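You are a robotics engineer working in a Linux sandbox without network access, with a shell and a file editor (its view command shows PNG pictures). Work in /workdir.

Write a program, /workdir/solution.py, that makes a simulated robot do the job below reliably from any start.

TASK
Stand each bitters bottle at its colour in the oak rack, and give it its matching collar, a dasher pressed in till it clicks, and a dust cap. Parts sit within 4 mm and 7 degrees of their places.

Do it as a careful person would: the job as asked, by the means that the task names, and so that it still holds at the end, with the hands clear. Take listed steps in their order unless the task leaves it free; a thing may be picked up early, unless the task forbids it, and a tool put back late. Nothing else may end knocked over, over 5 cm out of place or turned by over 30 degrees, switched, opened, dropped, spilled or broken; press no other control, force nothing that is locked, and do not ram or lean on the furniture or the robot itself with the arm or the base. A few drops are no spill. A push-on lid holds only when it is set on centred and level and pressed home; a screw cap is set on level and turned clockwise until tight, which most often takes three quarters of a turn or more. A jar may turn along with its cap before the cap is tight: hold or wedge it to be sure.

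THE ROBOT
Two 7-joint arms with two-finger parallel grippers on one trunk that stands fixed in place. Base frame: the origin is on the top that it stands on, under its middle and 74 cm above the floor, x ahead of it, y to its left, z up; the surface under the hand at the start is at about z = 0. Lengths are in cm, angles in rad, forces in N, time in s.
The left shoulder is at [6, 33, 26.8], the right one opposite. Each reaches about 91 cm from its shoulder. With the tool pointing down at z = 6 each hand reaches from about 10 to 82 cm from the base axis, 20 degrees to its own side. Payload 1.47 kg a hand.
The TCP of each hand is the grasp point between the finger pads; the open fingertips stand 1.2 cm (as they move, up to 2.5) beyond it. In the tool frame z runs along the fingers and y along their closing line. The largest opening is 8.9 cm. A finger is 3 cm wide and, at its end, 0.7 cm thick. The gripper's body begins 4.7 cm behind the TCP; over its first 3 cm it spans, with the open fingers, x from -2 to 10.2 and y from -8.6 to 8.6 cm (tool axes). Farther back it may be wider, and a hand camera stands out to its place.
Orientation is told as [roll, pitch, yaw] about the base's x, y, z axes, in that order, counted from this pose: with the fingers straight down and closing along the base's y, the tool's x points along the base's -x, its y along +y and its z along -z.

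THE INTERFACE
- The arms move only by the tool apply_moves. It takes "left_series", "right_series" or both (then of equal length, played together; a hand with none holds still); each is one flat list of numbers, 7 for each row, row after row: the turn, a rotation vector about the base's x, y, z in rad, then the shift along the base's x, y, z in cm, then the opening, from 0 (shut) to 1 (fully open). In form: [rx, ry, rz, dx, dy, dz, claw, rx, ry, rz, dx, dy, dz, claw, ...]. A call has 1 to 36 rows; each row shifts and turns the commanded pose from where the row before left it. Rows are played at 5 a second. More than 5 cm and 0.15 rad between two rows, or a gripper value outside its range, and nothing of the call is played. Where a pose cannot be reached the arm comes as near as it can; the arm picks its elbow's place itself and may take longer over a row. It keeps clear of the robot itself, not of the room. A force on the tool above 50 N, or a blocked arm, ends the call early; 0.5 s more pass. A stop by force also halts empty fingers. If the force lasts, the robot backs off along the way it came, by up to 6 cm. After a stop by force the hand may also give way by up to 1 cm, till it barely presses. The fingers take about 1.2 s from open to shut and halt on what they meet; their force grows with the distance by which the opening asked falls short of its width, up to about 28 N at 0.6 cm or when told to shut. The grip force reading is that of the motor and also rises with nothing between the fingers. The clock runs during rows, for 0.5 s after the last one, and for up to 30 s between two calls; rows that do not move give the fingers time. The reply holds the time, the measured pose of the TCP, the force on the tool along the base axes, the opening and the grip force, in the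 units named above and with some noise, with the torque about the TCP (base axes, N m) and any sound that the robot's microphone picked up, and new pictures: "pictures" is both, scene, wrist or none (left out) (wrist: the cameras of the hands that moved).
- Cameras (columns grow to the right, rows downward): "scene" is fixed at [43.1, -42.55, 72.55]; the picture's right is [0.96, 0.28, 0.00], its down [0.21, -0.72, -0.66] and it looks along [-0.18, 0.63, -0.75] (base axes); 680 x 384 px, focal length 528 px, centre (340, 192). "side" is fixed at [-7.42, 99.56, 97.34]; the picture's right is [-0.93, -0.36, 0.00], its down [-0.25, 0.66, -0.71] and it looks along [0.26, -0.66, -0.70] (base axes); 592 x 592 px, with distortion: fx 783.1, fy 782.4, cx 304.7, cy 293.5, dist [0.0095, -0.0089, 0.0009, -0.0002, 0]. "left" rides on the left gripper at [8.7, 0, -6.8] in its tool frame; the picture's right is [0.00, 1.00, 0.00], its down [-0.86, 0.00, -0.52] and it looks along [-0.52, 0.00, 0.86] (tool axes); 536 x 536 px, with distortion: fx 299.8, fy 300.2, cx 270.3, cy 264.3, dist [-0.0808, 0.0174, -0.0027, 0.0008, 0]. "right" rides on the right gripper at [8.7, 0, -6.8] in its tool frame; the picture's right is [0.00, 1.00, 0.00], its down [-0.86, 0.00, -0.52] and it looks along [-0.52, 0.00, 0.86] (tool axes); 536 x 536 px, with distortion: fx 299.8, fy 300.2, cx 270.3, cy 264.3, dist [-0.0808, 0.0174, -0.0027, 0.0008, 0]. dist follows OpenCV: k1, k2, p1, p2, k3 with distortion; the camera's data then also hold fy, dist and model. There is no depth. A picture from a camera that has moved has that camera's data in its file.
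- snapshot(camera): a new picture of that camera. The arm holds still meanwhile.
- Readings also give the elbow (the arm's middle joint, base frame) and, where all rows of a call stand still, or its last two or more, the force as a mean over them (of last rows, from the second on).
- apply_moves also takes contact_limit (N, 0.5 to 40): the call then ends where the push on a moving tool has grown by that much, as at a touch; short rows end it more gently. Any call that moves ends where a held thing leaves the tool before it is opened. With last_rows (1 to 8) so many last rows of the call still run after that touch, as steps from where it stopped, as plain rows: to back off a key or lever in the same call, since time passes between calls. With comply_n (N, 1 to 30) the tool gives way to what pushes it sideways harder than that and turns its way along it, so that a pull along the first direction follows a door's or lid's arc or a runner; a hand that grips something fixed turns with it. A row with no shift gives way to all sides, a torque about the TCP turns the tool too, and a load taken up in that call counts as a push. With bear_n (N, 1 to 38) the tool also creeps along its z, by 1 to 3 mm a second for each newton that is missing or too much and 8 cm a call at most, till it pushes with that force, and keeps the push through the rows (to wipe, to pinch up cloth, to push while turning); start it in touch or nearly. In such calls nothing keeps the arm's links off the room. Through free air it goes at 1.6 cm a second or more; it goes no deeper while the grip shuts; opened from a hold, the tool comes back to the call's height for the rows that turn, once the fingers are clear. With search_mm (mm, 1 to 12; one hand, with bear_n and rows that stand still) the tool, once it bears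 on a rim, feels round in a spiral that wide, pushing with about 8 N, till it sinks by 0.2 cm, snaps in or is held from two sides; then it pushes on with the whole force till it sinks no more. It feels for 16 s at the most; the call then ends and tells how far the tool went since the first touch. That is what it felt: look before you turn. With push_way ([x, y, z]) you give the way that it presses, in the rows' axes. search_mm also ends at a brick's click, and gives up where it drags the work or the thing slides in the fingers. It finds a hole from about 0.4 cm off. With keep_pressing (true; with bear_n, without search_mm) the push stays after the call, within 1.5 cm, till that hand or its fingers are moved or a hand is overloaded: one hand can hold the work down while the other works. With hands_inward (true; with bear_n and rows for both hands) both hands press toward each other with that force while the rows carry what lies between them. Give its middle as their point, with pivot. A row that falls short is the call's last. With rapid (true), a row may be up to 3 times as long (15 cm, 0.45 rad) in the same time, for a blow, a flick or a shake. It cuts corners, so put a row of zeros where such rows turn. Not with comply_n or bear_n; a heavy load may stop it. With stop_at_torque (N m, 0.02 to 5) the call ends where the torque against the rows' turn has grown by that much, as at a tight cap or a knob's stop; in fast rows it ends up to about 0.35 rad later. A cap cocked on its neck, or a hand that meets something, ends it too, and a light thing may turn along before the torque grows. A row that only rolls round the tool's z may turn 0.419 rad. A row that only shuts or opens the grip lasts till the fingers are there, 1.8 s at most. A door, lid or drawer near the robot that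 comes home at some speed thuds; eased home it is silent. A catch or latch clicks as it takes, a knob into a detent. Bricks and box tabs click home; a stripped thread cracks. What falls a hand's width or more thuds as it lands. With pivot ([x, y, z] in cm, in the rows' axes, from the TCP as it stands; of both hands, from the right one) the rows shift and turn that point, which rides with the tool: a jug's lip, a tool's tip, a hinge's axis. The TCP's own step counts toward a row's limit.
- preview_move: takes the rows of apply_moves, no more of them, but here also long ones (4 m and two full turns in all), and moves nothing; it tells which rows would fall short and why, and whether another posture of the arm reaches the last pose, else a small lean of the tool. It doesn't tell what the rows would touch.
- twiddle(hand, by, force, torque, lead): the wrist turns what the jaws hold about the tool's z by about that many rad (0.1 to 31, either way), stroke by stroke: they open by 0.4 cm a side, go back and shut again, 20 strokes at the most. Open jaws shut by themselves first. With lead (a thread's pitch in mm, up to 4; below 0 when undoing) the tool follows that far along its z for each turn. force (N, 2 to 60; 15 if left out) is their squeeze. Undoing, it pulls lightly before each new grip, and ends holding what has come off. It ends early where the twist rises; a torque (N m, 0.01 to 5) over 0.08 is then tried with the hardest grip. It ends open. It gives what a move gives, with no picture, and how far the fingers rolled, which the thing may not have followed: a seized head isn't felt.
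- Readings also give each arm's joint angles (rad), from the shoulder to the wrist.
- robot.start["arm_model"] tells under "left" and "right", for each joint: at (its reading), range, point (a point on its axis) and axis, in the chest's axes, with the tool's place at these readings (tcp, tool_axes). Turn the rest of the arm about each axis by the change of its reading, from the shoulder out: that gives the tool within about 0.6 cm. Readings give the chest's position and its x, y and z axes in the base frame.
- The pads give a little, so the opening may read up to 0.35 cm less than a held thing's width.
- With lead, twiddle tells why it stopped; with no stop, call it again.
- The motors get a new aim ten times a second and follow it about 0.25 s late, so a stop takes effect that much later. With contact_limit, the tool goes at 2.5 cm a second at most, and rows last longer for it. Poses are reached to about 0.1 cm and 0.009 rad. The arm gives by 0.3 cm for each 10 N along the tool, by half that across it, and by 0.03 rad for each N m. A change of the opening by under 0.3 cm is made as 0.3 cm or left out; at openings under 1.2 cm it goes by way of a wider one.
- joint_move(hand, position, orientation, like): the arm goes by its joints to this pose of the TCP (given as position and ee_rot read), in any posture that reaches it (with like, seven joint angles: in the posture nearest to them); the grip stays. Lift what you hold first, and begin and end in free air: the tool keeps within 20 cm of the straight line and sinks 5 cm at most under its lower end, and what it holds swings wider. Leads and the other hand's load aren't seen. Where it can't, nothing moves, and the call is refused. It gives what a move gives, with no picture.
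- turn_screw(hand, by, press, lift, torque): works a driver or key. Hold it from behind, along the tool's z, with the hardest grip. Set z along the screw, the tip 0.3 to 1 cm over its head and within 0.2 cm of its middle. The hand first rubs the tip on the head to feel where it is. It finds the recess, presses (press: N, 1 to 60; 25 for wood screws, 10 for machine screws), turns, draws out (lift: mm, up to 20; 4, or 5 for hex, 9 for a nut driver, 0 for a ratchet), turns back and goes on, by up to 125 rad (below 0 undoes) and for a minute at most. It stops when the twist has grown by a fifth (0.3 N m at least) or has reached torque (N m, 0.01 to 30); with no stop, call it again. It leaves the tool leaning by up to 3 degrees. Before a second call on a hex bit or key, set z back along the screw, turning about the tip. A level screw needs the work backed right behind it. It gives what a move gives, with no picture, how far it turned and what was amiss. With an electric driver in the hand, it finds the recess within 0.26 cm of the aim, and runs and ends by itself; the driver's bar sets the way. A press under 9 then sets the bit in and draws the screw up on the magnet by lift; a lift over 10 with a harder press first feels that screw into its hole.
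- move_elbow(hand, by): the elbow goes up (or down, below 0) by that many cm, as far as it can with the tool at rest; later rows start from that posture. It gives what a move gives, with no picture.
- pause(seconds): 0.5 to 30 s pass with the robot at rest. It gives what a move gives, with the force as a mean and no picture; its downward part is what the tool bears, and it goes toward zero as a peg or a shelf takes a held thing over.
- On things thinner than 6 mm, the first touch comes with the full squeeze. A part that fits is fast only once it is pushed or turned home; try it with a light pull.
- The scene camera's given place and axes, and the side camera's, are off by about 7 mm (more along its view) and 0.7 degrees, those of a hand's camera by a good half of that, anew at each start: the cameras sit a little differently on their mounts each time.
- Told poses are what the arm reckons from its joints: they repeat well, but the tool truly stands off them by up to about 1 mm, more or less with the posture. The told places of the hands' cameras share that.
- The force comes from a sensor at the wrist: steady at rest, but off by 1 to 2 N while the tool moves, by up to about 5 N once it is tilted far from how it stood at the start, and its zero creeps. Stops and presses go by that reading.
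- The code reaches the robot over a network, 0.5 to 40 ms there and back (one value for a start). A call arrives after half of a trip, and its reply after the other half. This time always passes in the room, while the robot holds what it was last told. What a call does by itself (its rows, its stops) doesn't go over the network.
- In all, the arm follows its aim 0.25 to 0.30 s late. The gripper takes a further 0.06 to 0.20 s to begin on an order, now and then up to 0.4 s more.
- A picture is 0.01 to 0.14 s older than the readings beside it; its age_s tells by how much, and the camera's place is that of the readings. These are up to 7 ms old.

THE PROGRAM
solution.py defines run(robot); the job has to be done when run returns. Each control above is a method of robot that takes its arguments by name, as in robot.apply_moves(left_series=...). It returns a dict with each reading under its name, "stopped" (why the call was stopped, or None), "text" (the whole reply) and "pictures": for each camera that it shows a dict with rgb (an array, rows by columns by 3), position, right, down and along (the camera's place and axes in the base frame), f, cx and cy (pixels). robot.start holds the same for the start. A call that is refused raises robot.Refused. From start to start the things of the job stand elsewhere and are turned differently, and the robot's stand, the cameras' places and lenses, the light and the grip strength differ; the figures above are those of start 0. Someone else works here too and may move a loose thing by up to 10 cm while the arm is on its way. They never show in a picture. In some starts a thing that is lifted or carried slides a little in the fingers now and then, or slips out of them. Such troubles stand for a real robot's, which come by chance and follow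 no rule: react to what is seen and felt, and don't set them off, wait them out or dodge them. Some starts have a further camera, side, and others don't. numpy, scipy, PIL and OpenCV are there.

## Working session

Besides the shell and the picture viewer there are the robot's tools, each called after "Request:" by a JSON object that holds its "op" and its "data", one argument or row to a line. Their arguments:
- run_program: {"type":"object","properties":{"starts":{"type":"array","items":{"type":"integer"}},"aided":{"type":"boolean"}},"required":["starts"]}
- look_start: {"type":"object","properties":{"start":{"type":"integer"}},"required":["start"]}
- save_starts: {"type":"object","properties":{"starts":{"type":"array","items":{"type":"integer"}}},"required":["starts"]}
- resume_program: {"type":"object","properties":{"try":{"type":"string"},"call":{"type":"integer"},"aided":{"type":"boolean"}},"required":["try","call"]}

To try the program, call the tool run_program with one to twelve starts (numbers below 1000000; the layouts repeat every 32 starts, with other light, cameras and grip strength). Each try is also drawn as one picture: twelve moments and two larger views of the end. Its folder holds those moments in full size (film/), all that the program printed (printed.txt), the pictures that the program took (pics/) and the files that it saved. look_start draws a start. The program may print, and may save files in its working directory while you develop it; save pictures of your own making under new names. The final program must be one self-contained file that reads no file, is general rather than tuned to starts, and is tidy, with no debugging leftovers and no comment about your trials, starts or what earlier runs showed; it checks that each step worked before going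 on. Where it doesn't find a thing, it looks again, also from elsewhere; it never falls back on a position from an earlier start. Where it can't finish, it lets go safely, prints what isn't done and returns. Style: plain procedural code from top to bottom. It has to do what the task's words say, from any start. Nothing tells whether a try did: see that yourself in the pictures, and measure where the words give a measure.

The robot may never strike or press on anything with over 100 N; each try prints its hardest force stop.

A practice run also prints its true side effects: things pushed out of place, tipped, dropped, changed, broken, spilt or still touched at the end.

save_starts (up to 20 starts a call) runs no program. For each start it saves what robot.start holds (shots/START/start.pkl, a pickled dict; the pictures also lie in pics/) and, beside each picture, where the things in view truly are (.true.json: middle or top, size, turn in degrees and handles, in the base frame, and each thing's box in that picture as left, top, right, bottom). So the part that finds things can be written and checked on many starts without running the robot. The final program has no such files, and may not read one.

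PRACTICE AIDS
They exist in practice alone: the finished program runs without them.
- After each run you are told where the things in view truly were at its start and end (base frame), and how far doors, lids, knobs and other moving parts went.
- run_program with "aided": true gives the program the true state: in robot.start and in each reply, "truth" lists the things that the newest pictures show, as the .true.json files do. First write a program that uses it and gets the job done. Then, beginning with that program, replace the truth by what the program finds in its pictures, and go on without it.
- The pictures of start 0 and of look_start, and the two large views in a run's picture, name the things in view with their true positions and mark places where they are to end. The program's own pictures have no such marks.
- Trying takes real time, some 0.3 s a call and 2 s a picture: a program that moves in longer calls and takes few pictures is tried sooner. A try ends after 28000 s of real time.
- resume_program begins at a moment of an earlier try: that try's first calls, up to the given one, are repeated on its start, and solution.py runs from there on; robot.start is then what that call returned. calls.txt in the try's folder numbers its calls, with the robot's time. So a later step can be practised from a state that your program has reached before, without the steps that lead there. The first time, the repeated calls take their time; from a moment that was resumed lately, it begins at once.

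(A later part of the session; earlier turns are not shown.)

View /workdir/dev/a.png

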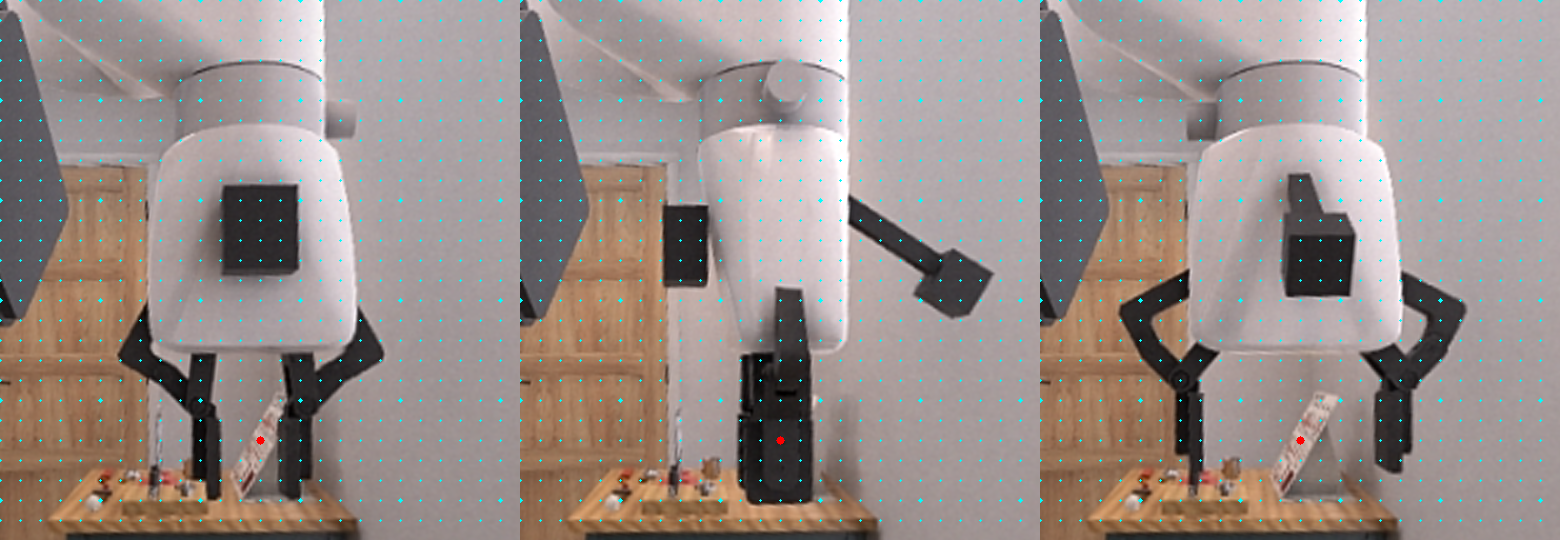

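```bash
cd /workdir; ls; ls dev dev/src runs; cat dev/src/10_geom.py; cat dev/survey_main.py
```

```text
dev
pics
runs
shots
solution.py
start0
dev:
a.png
b.png
cal0.py
crop.py
fing.py
m.py
m2.py
m3.py
m4.py
m5.py
meas.py
mont.py
scenes0.png
scenes1.png
scenes2.png
scenes3.png
src
summ.py
survey_main.py

dev/src:
10_geom.py

runs:
003_start2
004_start9
005_start2
006_start28
006_start3
007_start35
007_start40
# ---------------------------------------------------------------- geometry


def turn(v):
    """Rotation matrix of a rotation vector."""
    return Rotation.from_rotvec(v).as_matrix()


def yawed(angle):
    return turn([0, 0, angle])


def turn_between(new, old):
    """Rotation vector that takes the axes old to the axes new."""
    return Rotation.from_matrix(new @ old.T).as_rotvec()


def unit(v):
    v = np.asarray(v, float)
    return v / (norm(v, axis=-1, keepdims=True) + 1e-12)


def swing(a, b):
    """The shortest rotation vector that takes direction a to direction b."""
    across = np.cross(a, b)
    if norm(across) < 1e-6 and np.dot(a, b) < 0:
        return np.pi * unit(np.cross(a, [0.6, 0.8, 0.01]))
    return unit(across) * np.arctan2(norm(across), np.dot(a, b))


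def axes_along(axis):
    return turn(swing(UP, axis))


def heading(angle, rise=0.0):
    return np.array([np.cos(angle) * np.cos(rise), np.sin(angle) * np.cos(rise), np.sin(rise)])


def grid(*steps):
    return np.stack(np.meshgrid(*steps, indexing='ij'), -1).reshape(-1, len(steps))


def apart(a, b):
    """Level distance between two points."""
    return float(np.hypot(a[0] - b[0], a[1] - b[1]))


import numpy as np, cv2, json, time, pickle
from scipy.spatial.transform import Rotation as Rot
R0=np.diag([-1.,1.,-1.])
BASE={'left':np.array([6,33.]),'right':np.array([6,-33.])}
def rot_of(e): return Rot.from_euler('xyz',e).as_matrix()@R0
def rv(v): return Rot.from_rotvec(v).as_matrix()
def to_arm(h,p,R):
    d=p[:2]-BASE[h]; az=np.arctan2(d[1],d[0])
    M=rv([0,0,-az])@R@R0.T
    z=M[:,2]; ax=np.array([-z[1],z[0],0]); n=np.linalg.norm(ax)
    t=ax/max(n,1e-9)*np.arctan2(n,z[2])
    Y=rv(-t)@M
    s=(-np.arctan2(Y[1,0],Y[0,0]))%(2*np.pi)
    return np.array([az,np.linalg.norm(d),p[2],t[0],t[1],s])
def from_arm(h,c):
    p=np.r_[BASE[h]+c[1]*np.array([np.cos(c[0]),np.sin(c[0])]),c[2]]
    return p,rv([0,0,c[0]])@rv([c[3],c[4],0])@rv([0,0,-c[5]])@R0
def run(robot):
    S={'r':robot.start}; log=[]
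    cmd={h:(np.array(robot.start[h+'_position']),rot_of(robot.start[h+'_ee_rot'])) for h in BASE}
    def ori(pitch=0,yaw=0): return Rot.from_euler('z',yaw).as_matrix()@Rot.from_euler('y',pitch).as_matrix()@R0
    def go(h,p,R,g=1.0,pics=None):
        a=to_arm(h,*cmd[h]); b=to_arm(h,np.array(p,float),R)
        j7=S['r'][h+'_joint angles'][6]*(1 if h=='left' else -1)
        a[5]+=2*np.pi*np.round((np.pi-j7-a[5])/(2*np.pi))
        for n in range(1,200):
            P=[from_arm(h,a+(b-a)*k/n) for k in range(n+1)]
            rows=[np.r_[Rot.from_matrix(P[k+1][1]@P[k][1].T).as_rotvec(),P[k+1][0]-P[k][0],g] for k in range(n)]
            if all(np.linalg.norm(r[:3])<0.14 and np.linalg.norm(r[3:6])<4.5 for r in rows): break
        rows+=[np.r_[np.zeros(6),g]]
        for i in range(0,len(rows),36):
            kw={h+'_series':[float(x) for x in np.ravel(rows[i:i+36])]}
            if pics and i+36>=len(rows): kw['pictures']=pics
            r=S['r']=robot.apply_moves(**kw)
        cmd[h]=P[-1]
        err=np.array(r[h+'_position'])-p
        print('go',h,np.round(p,2),'err',err.round(2),Rot.from_matrix(rot_of(r[h+'_ee_rot'])@R.T).as_rotvec().round(3),r[h+'_joint angles'],r['stopped'],r['t'])
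        if np.linalg.norm(err)>0.5: print(r['text']); cmd[h]=(np.array(r[h+'_position']),rot_of(r[h+'_ee_rot']))
        if pics: log.append((h,r))
    go('right',[32,-40,34],ori(0,-1.0))
    go('left',[34,46,24],ori(0.5,-0.5),pics='wrist')
    go('left',[32,44,24],ori(0,-1.6),pics='wrist')
    go('left',[37,34,20],ori(0,-3.0),pics='wrist')
    go('left',[37,14,22],ori(0,-3.3),pics='wrist')
    go('left',[30,8,24],ori(0,-4.6),pics='wrist')
    go('left',[32,-4,26],ori(0.3,-4.0),pics='wrist')
    go('left',[22,2,28],ori(0.5,-2.2),pics='wrist')
    go('left',[40,6,26],ori(0.5,-1.3),pics='wrist')
    go('left',[38,24,24],ori(0.5,-1.0),pics='wrist')
    go('left',[38,24,24],ori(0.5,-1.0),g=0.35,pics='wrist')
    go('left',[20,62,32],ori(0,-0.5))
    go('right',[34,-4,26],ori(0.5,0),pics='wrist')
    go('right',[28,10,26],ori(0.0,-1.2),pics='wrist')
    go('right',[38,22,24],ori(0.0,-2.8),pics='wrist')
    go('right',[30,6,24],ori(0.4,-4.4),pics='wrist')
    pickle.dump((robot.start,log),open('log.pkl','wb'))
```

```bash
cd /workdir; cat dev/cal0.py; cat dev/meas.py; cat dev/m2.py; cat dev/m3.py; cat dev/m.py; cat dev/summ.py
```

```text
import pickle,numpy as np,cv2,sys,time
from scipy.spatial.transform import Rotation as Rot
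from scipy.optimize import least_squares
np.set_printoptions(precision=4,suppress=True,linewidth=200)
R0=np.diag([-1.,1.,-1.])
a=0.5432
MOUNT_R=np.array([[0,1,0],[-np.cos(a),0,-np.sin(a)],[-np.sin(a),0,np.cos(a)]]).T
MOUNT_T=np.array([8.7,0,-6.8])
def load(run,hand):
    st,log=pickle.load(open(f'{run}/log.pkl','rb'))
    V=[]
    for h,r in log:
        if h!=hand: continue
        p=r['pictures'][h]; R=Rot.from_euler('xyz',r[h+'_ee_rot']).as_matrix()@R0; t=np.array(r[h+'_position'])
        C=np.array([p['right'],p['down'],p['along']]).T
        K=np.array([[p['f'],0,p['cx']],[0,p['fy'],p['cy']],[0,0,1]])
        V.append(dict(rgb=p['rgb'],K=K,dist=np.array(p['dist']),R=R,t=t,C=Rot.from_matrix(C).as_matrix(),c=np.array(p['position']),w=r[h+'_grip_width']))
    return V
def feats(V):
    sift=cv2.SIFT_create(3000,contrastThreshold=0.01)
    for v in V:
        g=cv2.cvtColor(v['rgb'],cv2.COLOR_RGB2GRAY)
        k,d=sift.detectAndCompute(g,None)
        P=np.array([x.pt for x in k])-0.25
        n=cv2.undistortPoints((P+OFF)[:,None],v['K'],v['dist'])[:,0]
        v['ray']=np.c_[n,np.ones(len(n))]; v['ray']/=np.linalg.norm(v['ray'],axis=1)[:,None]
        v['des']=np.sqrt(d/d.sum(1,keepdims=True))
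def match(V):
    M=[]
    for i in range(len(V)):
        for j in range(i):
            if np.linalg.norm(V[i]['c']-V[j]['c'])<5: continue
            m=cv2.BFMatcher().knnMatch(V[i]['des'],V[j]['des'],k=2)
            for x,y in m:
                if x.distance<0.75*y.distance: M.append((i,j,*V[i]['ray'][x.queryIdx],*V[j]['ray'][x.trainIdx]))
    return np.array(M)
def poses(V,x,mode):
    dR=Rot.from_rotvec(x[3:6]).as_matrix()
    if mode=='cam': return np.array([v['C']@dR for v in V]),np.array([v['c']+v['C']@MOUNT_R.T@x[:3] for v in V])
    if mode=='tcp': return np.array([v['R']@MOUNT_R@dR for v in V]),np.array([v['t']+v['R']@(MOUNT_T+x[:3]) for v in V])
    if mode=='mix': return np.array([v['C']@dR for v in V]),np.array([v['t']+v['C']@MOUNT_R.T@(MOUNT_T+x[:3]) for v in V])
def res(x,V,M,mode,pts=False):
    C,c=poses(V,x,mode); i=M[:,0].astype(int); j=M[:,1].astype(int)
    a=np.einsum('nij,nj->ni',C[i],M[:,2:5]); b=np.einsum('nij,nj->ni',C[j],M[:,5:8]); d=c[j]-c[i]
    n=np.cross(a,b); s=np.linalg.norm(n,axis=1)+1e-9
    ta=np.einsum('ni,ni->n',np.cross(d,b),n)/s**2; tb=np.einsum('ni,ni->n',np.cross(d,a),n)/s**2
    e=np.einsum('ni,ni->n',d,n)/s/np.hypot(ta,tb)*300
    if pts: return e,(c[i]+a*ta[:,None]+c[j]+b*tb[:,None])/2,ta,tb,s
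    return e
OFF=0.5
if __name__=='__main__':
  for run in sys.argv[1:]:
   for hand in('left','right'):
    t=time.time();V=load(run,hand); feats(V); M=match(V)
    e,P,ta,tb,s=res(np.zeros(6),V,M,'cam',True)
    ok=(abs(e)<10)&(ta>12)&(tb>12)&(ta<60)&(tb<60)&(s>0.15)&(P[:,2]>-2); M=M[ok]
    print(run,hand,len(M),time.time()-t)
    for mode in('cam','tcp','mix'):
        x=np.zeros(6)
        for sc in(3,0.5): x=least_squares(res,x,args=(V,M,mode),loss='cauchy',f_scale=sc).x
        e,P,*_=res(x,V,M,mode,True)
        z=P[(abs(e)<1)&(abs(P[:,2])<0.6),2]
        print('  ',mode,x,'med',np.median(abs(e)).round(3),'z',np.percentile(z,[25,50,75]),len(z))
import sys,pickle,cv2,numpy as np
sys.path.insert(0,'dev')
import cal0
from cal0 import *
from scipy.ndimage import map_coordinates
def fullba(run):
    V=load(run,'left'); feats(V); M=match(V)
    e,P,ta,tb,s=res(np.zeros(6),V,M,'cam',True)
    M=M[(abs(e)<12)&(ta>7)&(tb>7)&(ta<60)&(tb<60)&(s>0.15)&(P[:,2]>-2)]
    x=np.zeros(6)
    for sc in(3,0.5): x=least_squares(res,x,args=(V,M,'mix'),loss='cauchy',f_scale=sc).x
    M=M[abs(res(x,V,M,'mix'))<2.5]
    n=len(V); W=[dict(v) for v in V]
    def f(y):
        d=y[6:].reshape(n,6)
        for v,w,k in zip(V,W,d): w['t']=v['t']+k[:3]; w['C']=Rot.from_rotvec(k[3:]).as_matrix()@v['C']
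        e=res(y[:6],W,M,'mix')
        return np.r_[np.sign(e)*np.sqrt(np.log1p((e/0.4)**2))*0.7,(d/([0.04]*3+[0.001]*3)).ravel()]
    y=least_squares(f,np.r_[x,np.zeros(6*n)],x_scale=np.tile([0.04]*3+[0.001]*3,n+1)).x; f(y)
    e,P,*_=res(y[:6],W,M,'mix',True)
    print(run,x,y[:6],np.median(abs(e)),'z',np.percentile(P[abs(P[:,2])<0.5,2],[25,50,75]))
    print(np.std(y[6:].reshape(n,6),axis=0))
    C,c=poses(W,y[:6],'mix')
    for v,a,b in zip(V,C,c): v['C']=a; v['c']=b; v['x']=y[:6]; del v['des']
    return V,P[abs(e)<0.7]
if __name__=='__main__':
    for r in sys.argv[1:]: pickle.dump(fullba(r),open(r+'/ba.pkl','wb'))
import sys,pickle,cv2,numpy as np
from numpy.linalg import norm
from scipy.spatial.transform import Rotation
from scipy.optimize import least_squares
from scipy.ndimage import map_coordinates
UP=np.array([0,0,1.])
exec(open('dev/src/10_geom.py').read())
np.set_printoptions(precision=3,suppress=True,linewidth=200)
def proj(v,P):
    q=(P-v['c'])@v['C']
    return cv2.projectPoints(q,np.zeros(3),np.zeros(3),v['K'],v['dist'])[0][:,0]-0.5
def outline(prof,eye,rims,walls):
    P=[];T=[];ID=[]
    a=np.arange(0,6.28,0.15)
    for i in rims:
        r,z=prof[i]; P.append(np.c_[r*np.cos(a),r*np.sin(a),z+0*a]); T.append(np.c_[-np.sin(a),np.cos(a),0*a]); ID+=[(0,i,x) for x in a]
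    for i in walls:
        (r0,z0),(r1,z1)=prof[i],prof[i+1]
        c=(r0+(r1-r0)/(z1-z0)*(eye[2]-z0))/np.hypot(*eye[:2])
        if abs(c)<0.98:
            for s in(-1,1):
                f=np.arctan2(eye[1],eye[0])+s*np.arccos(c); t=np.linspace(0.15,0.85,6)
                A=np.array([r0*np.cos(f),r0*np.sin(f),z0]);B=np.array([r1*np.cos(f),r1*np.sin(f),z1])
                P.append(A+t[:,None]*(B-A));T.append(np.tile(unit(B-A),(6,1))); ID+=[(1,i,f,x) for x in t]
    P=np.vstack(P);T=np.vstack(T)
    im=np.zeros((1600,300),np.uint8); cv2.fillPoly(im,[np.round((prof+[0,3])*100).astype(np.int32)],1); im[:,1:]=cv2.erode(im,np.ones((3,3)))[:,1:]
    Q=P[:,None]+unit(eye-P)[:,None]*np.geomspace(0.05,10,60)[:,None]
    ins=im[np.clip(((Q[...,2]+3)*100).astype(int),0,1599),np.clip((np.hypot(Q[...,0],Q[...,1])*100).astype(int),0,299)].any(1)
    return P[~ins],T[~ins],[x for x,k in zip(ID,ins) if not k]
def pts(prof,ID):
    o=[]
    for d in ID:
        r,z=prof[d[1]] if d[0]==0 else prof[d[1]]+d[3]*(prof[d[1]+1]-prof[d[1]])
        o.append((r*np.cos(d[2]),r*np.sin(d[2]),z))
    return np.array(o)
def measure(insts,mk,x0,rims,walls,sig,L=(4,3,2,2,1.5,1.5)):
    # insts: list of (views,p,axis,free6)
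    x0=np.array(x0,float); n=len(x0); y=np.r_[x0,np.zeros(6*len(insts))]
    def pose(y,k): d=y[n+6*k:n+6*k+6]; return np.array(insts[k][1])+d[:3],turn(d[3:])@axes_along(unit(insts[k][2]))
    for l in L:
        obs=[]
        for k,(V,_,_,_) in enumerate(insts):
            p,R=pose(y,k)
            for v in V:
                P,T,ID=outline(mk(y[:n]),(v['c']-p)@R,rims,walls)
                P=P@R.T+p; u=proj(v,P); t=unit(proj(v,P+0.01*T@R.T)-u); nn=np.c_[-t[:,1],t[:,0]]
                s=np.arange(-l-1,l+1.01,0.25); S=u[:,None]+nn[:,None]*s[:,None]
                I=np.stack([map_coordinates(v['rgb'][...,c].astype(float),[S[...,1],S[...,0]],order=3) for c in range(3)],-1)
                D=norm(I[:,8:]-I[:,:-8],axis=-1); s=s[4:-4]
                j=np.argmax(D*np.exp(-0.3*(s/l)**2),1); ok=(j>0)&(j<len(s)-1)&(D[np.arange(len(j)),j]>12)&(P[:,2]>-0.1)
                obs.append((k,v,[d for d,o in zip(ID,ok) if o],(u+nn*s[j][:,None])[ok],nn[ok]))
        def f(y):
            r=[]
            for k,v,ID,u,nn in obs:
                if not ID: continue
                p,R=pose(y,k); e=((proj(v,pts(mk(y[:n]),ID)@R.T+p)-u)*nn).sum(1); r.append(np.sign(e)*np.sqrt(np.log1p((e/0.6)**2)))
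            return np.r_[np.concatenate(r),(y-np.r_[x0,np.zeros(6*len(insts))])/np.r_[sig,np.concatenate([i[3] for i in insts])]]
        y=least_squares(f,y,max_nfev=15).x
    print(y[:n]); ims=[]
    for k,(V,_,_,_) in enumerate(insts):
        p,R=pose(y,k); print('   ',p,R[:,2])
        for v in V:
            P,T,ID=outline(mk(y[:n]),(v['c']-p)@R,rims,walls); u=proj(v,P@R.T+p)
            c=(u.max(0)+u.min(0))/2; s=330/max(u.max(0)-u.min(0)); M=np.array([[s,0,200-s*c[0]],[0,s,200-s*c[1]]])
            im=cv2.warpAffine(v['rgb'][:,:,::-1],M,(400,400),flags=cv2.INTER_CUBIC)
            for a in (u-c)*s+200: cv2.circle(im,(int(a[0]),int(a[1])),1,(255,255,0),-1)
            ims.append(im)
    return ims
A,_=pickle.load(open('runs/007_start40/ba.pkl','rb'));B,_=pickle.load(open('runs/007_start35/ba.pkl','rb'))
Z=[.2,.2,.02,1e-4,1e-4,1e-4]; F=[.3,.3,.1,.3,.3,.3]
ims=[]
if __name__=='__main__':
    ims+=measure([([A[14]],[35.1,42.7,1.8],UP,Z),([B[11]],[34.5,21.5,1.8],UP,Z),([B[10]],[38.7,9.6,0],UP,Z)],lambda x:np.array([(x[0],0),(x[1],0),(x[1],x[2]),(x[0],x[2])]),[1.15,1.45,1.3],[2,3],[],[.1,.1,.001])
    ims+=measure([([A[9],A[10]],[19.8,30.1,2.2],-UP,Z),([A[11]],[21.2,41.9,.85],[-1,-.1,0],F)],lambda x:np.array([(x[0],0),(x[1],0),(x[1],x[2]),(x[3],2.2),(0,2.2),(0,1.9),(x[0],1.9)]),[.47,.85,2.05,.7],[0,1,2,3],[1],[.1,.1,.1,.1],L=(8,6,4,3,2,2))
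    ims+=measure([([A[15],A[16],A[17]],[36.7,18.1,0],UP,Z),([A[18]],[29.3,16.2,0],UP,Z)],lambda x:np.array([(0,0),(2,0),(2,x[0]),(x[7],x[1]),(2,x[2]),(1.7,7.5),(x[3],x[4]),(x[3],10.4),(x[5],10.4),(x[6],10.1),(x[6],8),(0,8)]),[2.3,5.4,6.6,1.05,8,.8,.65,2],[2,3,6,7,8,9],[2,6],[.3,.3,.01,.1,.3,.1,.1,.1],L=(6,5,4,3,2,2))
    ims+=measure([([A[19],A[2]],[47.2,34.6,3.4],UP,[1,1,.02,1e-4,1e-4,1e-4])],lambda x:np.array([(2.9,0),(x[0],0),(x[1],-.15),(x[1],x[2]),(2.9,-2.5)]),[2.3,2.15,-2],[1,3],[],[.2,.2,.5],L=(10,8,6,4,2,2))
    while len(ims)%4: ims.append(ims[0]*0)
    cv2.imwrite('dev/a.png',np.vstack([np.hstack(ims[i:i+4]) for i in range(0,len(ims),4)]))
exec(open('dev/m2.py').read().split("if __name__")[0])
def ortho(v,o,ex,ey,nx,ny,ppc,tick=1):
    g=grid(np.arange(ny*ppc)/ppc,np.arange(nx*ppc)/ppc)
    P=np.array(o)+g[:,1:2]*ex+g[:,0:1]*np.array(ey); u=proj(v,P).reshape(int(ny*ppc),int(nx*ppc),2).astype(np.float32)
    im=cv2.remap(v['rgb'][:,:,::-1],u[...,0],u[...,1],cv2.INTER_CUBIC)
    for a in np.arange(0,nx,tick):
        for b in np.arange(0,ny,tick): cv2.circle(im,(int(a*ppc),int(b*ppc)),2 if (a%5==0 and b%5==0) else 1,(255,255,0),-1)
    return im
S,_=pickle.load(open('runs/006_start28/ba.pkl','rb'))
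if __name__=='__main__':
    y=np.radians(-88); ex=heading(y); ey=-np.cross(UP,ex)
    a=ortho(A[8],np.array([46,34.6,3.4])-20*ex-5*ey,ex,ey,40,10,38)
    b=ortho(S[8],[14,55,1.8],np.array([0,-1,0]),[1,0,0],40,25,38)[::1]
    # side view of a bottle: plane through its axis facing the camera
    v=A[18]; d=unit((v['c']-[29.26,16.13,0])*[1,1,0]); ex=np.cross(UP,d)
    c=ortho(v,np.array([29.26,16.13,11])-3*ex,ex,-UP,6,11,38)
    M=np.zeros((380+950,1520,3),np.uint8); M[:380]=a; M[380:]=b
    cv2.imwrite('dev/a.png',M)
    ims=measure([([B[12],B[13],B[14]],[33.9,39.8,1.25],[-1,0.0,0],[1,1,.1,.3,.3,.3])],lambda x:np.array([(0,x[0]),(x[1],x[0]),(x[2],x[3]),(x[2],0),(x[4],0),(x[4],x[5]),(x[6],x[5]),(x[6],x[7]),(x[8],x[9]),(0,x[9])]),[-1.2,.5,.6,-1,1.3,1.1,.33,2.6,.2,3],[1,4,5,8],[2,4,6,7],[1e-4]*10,L=())
    cv2.imwrite('dev/b.png',np.hstack(ims))
#!/usr/bin/env python3
# montage: m.py out cols scale files...
import sys,cv2,numpy as np,os
out,cols,sc=sys.argv[1],int(sys.argv[2]),float(sys.argv[3])
ims=[]
for f in sys.argv[4:]:
    im=cv2.imread(f)
    if im is None: continue
    im=cv2.resize(im,None,fx=sc,fy=sc,interpolation=cv2.INTER_CUBIC if sc>1 else cv2.INTER_AREA)
    cv2.putText(im,os.path.basename(f)[:-4],(4,16),0,0.5,(0,255,255),1)
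    ims.append(im)
h=max(i.shape[0] for i in ims);w=max(i.shape[1] for i in ims)
rows=(len(ims)+cols-1)//cols
M=np.zeros((rows*h,cols*w,3),np.uint8)
for i,im in enumerate(ims): M[(i//cols)*h:(i//cols)*h+im.shape[0],(i%cols)*w:(i%cols)*w+im.shape[1]]=im
cv2.imwrite(out,M)
import json,pickle,glob
for s in range(32):
    st=pickle.load(open(f'shots/{s}/start.pkl','rb'))
    T={}
    th=json.load(open(f'shots/{s}/pics/000_scene.true.json'))['things']
    print('== start',s,list(st['pictures']),'L',st['left_position'],'R',st['right_position'],st['chest position'], st['left_ee_rot'], st['right_ee_rot'])
    g={}
    for t in th:
        n=t['name']
        k=n.split()[-1]
        g.setdefault(k,[]).append(f"{n.split()[0][:3]}({t['centre'][0]},{t['centre'][1]},{t['centre'][2]})"+(f"T{t['tilt']}" if t['tilt'] else '')+(f" yaw{t['yaw']} {t['size']}" if k=='rack' else ''))
    for k,v in g.items(): print('   ',k,' '.join(v))
```

View /workdir/start0/pics/000_scene.png

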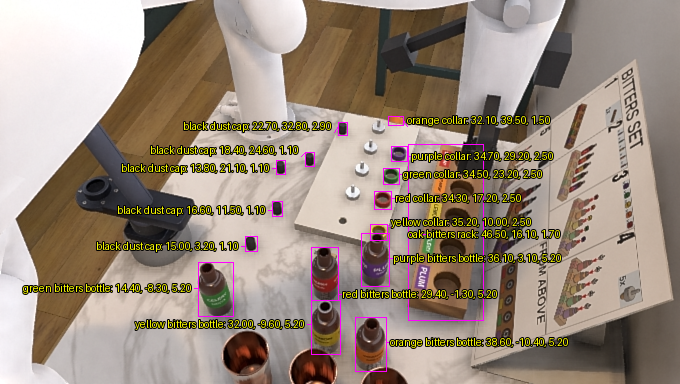

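View /workdir/start0/pics/000_side.png

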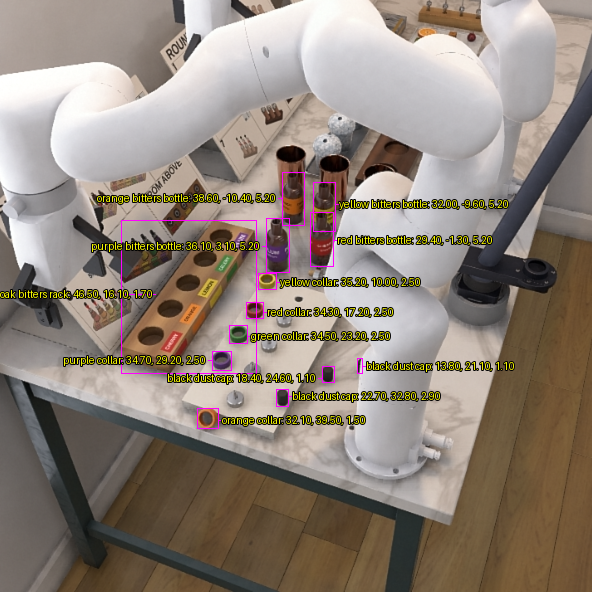

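```bash
cd /workdir; ls runs/006_start28/pics | head -50; python3 dev/m.py dev/a.png 3 1 $(ls runs/006_start28/pics/*left.png | sed -n 1,9p); python3 dev/summ.py | head -40
```

```text
000_left.json
000_left.png
000_right.json
000_right.png
000_scene.json
000_scene.png
000_side.json
000_side.png
002_left.json
002_left.png
004_left.json
004_left.png
005_left.json
005_left.png
007_left.json
007_left.png
008_left.json
008_left.png
009_left.json
009_left.png
011_left.json
011_left.png
012_left.json
012_left.png
014_left.json
014_left.png
015_left.json
015_left.png
018_right.json
018_right.png
019_right.json
019_right.png
021_right.json
021_right.png
022_right.json
022_right.png
== start 0 ['scene', 'right', 'left', 'side'] L [44.55, 46.14, 29.79] R [46.26, 0.87, 35.56] [0.0, 0.01, 26.8] [0.002, 0.0, 0.002] [0.0, 0.0, 0.002]
    rack oak(46.5,16.1,1.7) yaw-89.0 [34.0, 8.5, 3.4]
    bottle red(29.4,-1.3,5.2) ora(38.6,-10.4,5.2) yel(32.0,-9.6,5.2) gre(14.4,-8.3,5.2) pur(36.1,3.1,5.2)
    collar red(34.3,17.2,2.5) ora(32.1,39.5,1.5)T48 yel(35.2,10.0,2.5) gre(34.5,23.2,2.5) pur(34.7,29.2,2.5)
    cap bla(22.7,32.8,2.9) bla(18.4,24.6,1.1) bla(13.8,21.1,1.1) bla(16.6,11.5,1.1) bla(15.0,3.2,1.1)
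== start 1 ['scene', 'right', 'left', 'side'] L [36.41, 51.17, 35.69] R [38.4, 7.69, 34.73] [-0.02, -0.0, 26.8] [0.0, 0.0, 0.0] [0.0, -0.002, 0.0]
    rack oak(44.5,17.9,1.7) yaw-91.0 [34.0, 8.5, 3.4]
    bottle red(22.3,2.4,5.2) ora(32.4,0.1,5.2) yel(27.1,10.4,5.2) gre(12.7,14.2,5.2) pur(34.0,6.4,5.2)
    collar red(34.5,25.5,2.5) ora(33.2,48.1,0.7) yel(35.6,20.1,2.5) gre(33.8,30.1,2.5) pur(36.2,37.1,2.5)
    cap bla(16.7,43.4,1.1) bla(24.7,35.2,2.9) bla(19.5,29.2,1.1) bla(18.9,22.6,1.1) bla(14.6,19.8,1.1)
== start 2 ['scene', 'right', 'left', 'side'] L [40.15, 37.51, 26.97] R [46.28, -0.3, 32.39] [0.01, -0.03, 26.79] [0.0, 0.0, 0.0] [0.0, 0.0, 0.0]
    rack oak(46.0,13.5,1.7) yaw-87.0 [34.0, 8.5, 3.4]
    bottle red(27.9,-10.1,5.2) ora(37.9,-8.4,5.2) yel(16.6,0.6,5.2) gre(21.3,-8.1,5.2) pur(35.0,3.9,5.2)
    collar red(36.3,18.3,2.5) ora(36.1,36.3,2.5) yel(36.4,12.3,2.5) gre(36.3,24.3,2.5) pur(36.2,30.3,2.5)
    cap bla(21.7,33.1,1.1) bla(17.2,25.7,1.1) bla(26.0,25.3,2.9) bla(17.7,14.8,0.8)T90 bla(14.7,7.0,1.1)
== start 3 ['scene', 'right', 'left', 'side'] L [35.43, 29.73, 35.03] R [56.97, -3.79, 25.61] [-0.01, 0.01, 26.79] [0.0, -0.003, -0.002] [0.0, 0.002, 0.0]
    rack oak(45.6,14.2,1.7) yaw-93.0 [34.0, 8.5, 3.4]
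    bottle red(32.3,-5.1,5.2) ora(43.2,-8.2,5.2) yel(25.2,0.6,5.2) gre(15.1,-6.6,5.2) pur(35.1,2.3,5.2)
    collar red(35.1,14.8,2.5) ora(34.5,33.5,2.5) yel(38.7,9.6,0.7)T180 gre(34.5,21.5,2.5) pur(36.0,27.1,2.5)
    cap bla(27.2,37.4,1.1) bla(25.6,27.7,2.9) bla(16.1,19.8,1.1) bla(14.9,15.1,1.1) bla(18.7,9.6,1.1)
== start 4 ['scene', 'right', 'left', 'side'] L [40.02, 51.49, 28.27] R [46.19, 2.34, 31.53] [-0.02, 0.0, 26.8] [0.0, 0.0, 0.0] [-0.002, -0.001, -0.002]
    rack oak(46.3,25.0,1.7) yaw-90.0 [34.0, 8.5, 3.4]
    bottle red(29.7,11.2,5.2) ora(34.3,-0.5,5.2) yel(20.2,11.4,5.2) gre(26.8,2.1,5.2) pur(36.0,8.0,5.2)
    collar red(34.5,25.5,2.5) ora(37.8,44.9,1.5)T52 yel(36.3,20.7,2.5) gre(34.5,31.5,2.5) pur(34.5,37.5,2.5)
    cap bla(16.7,40.0,1.1) bla(17.6,35.1,1.1) bla(24.3,27.0,2.9) bla(17.5,23.6,1.1) bla(25.5,20.4,2.9)
== start 5 ['scene', 'right', 'left', 'side'] L [40.7, 42.26, 31.72] R [51.1, -0.86, 30.65] [0.0, 0.0, 26.81] [0.0, 0.0, 0.0] [-0.002, 0.0, 0.0]
    rack oak(44.7,16.5,1.7) yaw-92.0 [34.0, 8.5, 3.4]
    bottle red(29.8,-4.4,5.2) ora(39.1,-9.8,5.2) yel(19.3,-3.7,5.2) gre(27.9,-11.2,5.2) pur(34.4,1.9,5.2)
    collar red(34.5,15.5,2.5) ora(34.5,33.5,2.5) yel(33.6,8.5,2.5) gre(34.5,21.5,2.5) pur(34.5,27.5,2.5)
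    cap bla(24.2,30.7,2.9) bla(14.7,26.5,1.1) bla(25.2,20.7,2.9) bla(19.5,18.1,1.1) bla(19.3,13.6,1.1)
== start 6 ['scene', 'right', 'left', 'side'] L [45.36, 41.33, 26.15] R [46.32, 0.97, 29.67] [-0.02, -0.01, 26.81] [0.0, 0.0, 0.0] [-0.002, -0.002, 0.0]
    rack oak(44.7,10.9,1.7) yaw88.0 [34.0, 8.5, 3.4]
    bottle red(26.7,-2.0,5.2) ora(35.9,-8.3,5.2) yel(9.5,6.5,5.2) gre(17.0,-3.8,5.2) pur(33.5,-1.2,5.2)
    collar red(34.4,13.7,2.5) ora(42.8,34.6,0.7) yel(34.1,7.7,2.5) gre(34.6,19.7,2.5) pur(34.8,25.7,2.5)
    cap bla(20.3,32.4,0.8)T90 bla(24.6,28.0,2.9) bla(22.7,17.2,2.9) bla(19.2,15.5,0.9)T90 bla(16.4,10.9,1.1)
== start 7 ['scene', 'right', 'left', 'side'] L [40.61, 34.69, 26.16] R [46.33, -0.13, 32.84] [0.01, -0.0, 26.8] [0.0, 0.0, 0.0] [0.0, -0.002, -0.002]
    rack oak(44.7,16.8,1.7) yaw-92.0 [34.0, 8.5, 3.4]
    bottle red(28.8,-3.7,5.2) ora(39.4,-9.5,5.2) yel(14.7,4.2,5.2) gre(21.1,-6.2,5.2) pur(35.6,-1.5,5.2)
    collar red(35.6,14.5,2.5) ora(38.1,37.7,0.7) yel(34.5,9.1,2.5) gre(34.7,21.1,2.5) pur(33.8,31.4,2.5)
    cap bla(16.9,39.3,1.1) bla(17.0,25.3,1.1) bla(23.7,21.3,2.9) bla(14.2,18.6,1.1) bla(18.2,12.5,1.1)Traceback (most recent call last):
  File "/workdir/dev/summ.py", line 12, in <module>
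    for k,v in g.items(): print('   ',k,' '.join(v))
                          ~~~~~^^^^^^^^^^^^^^^^^^^^^
BrokenPipeError: [Errno 32] Broken pipe
```

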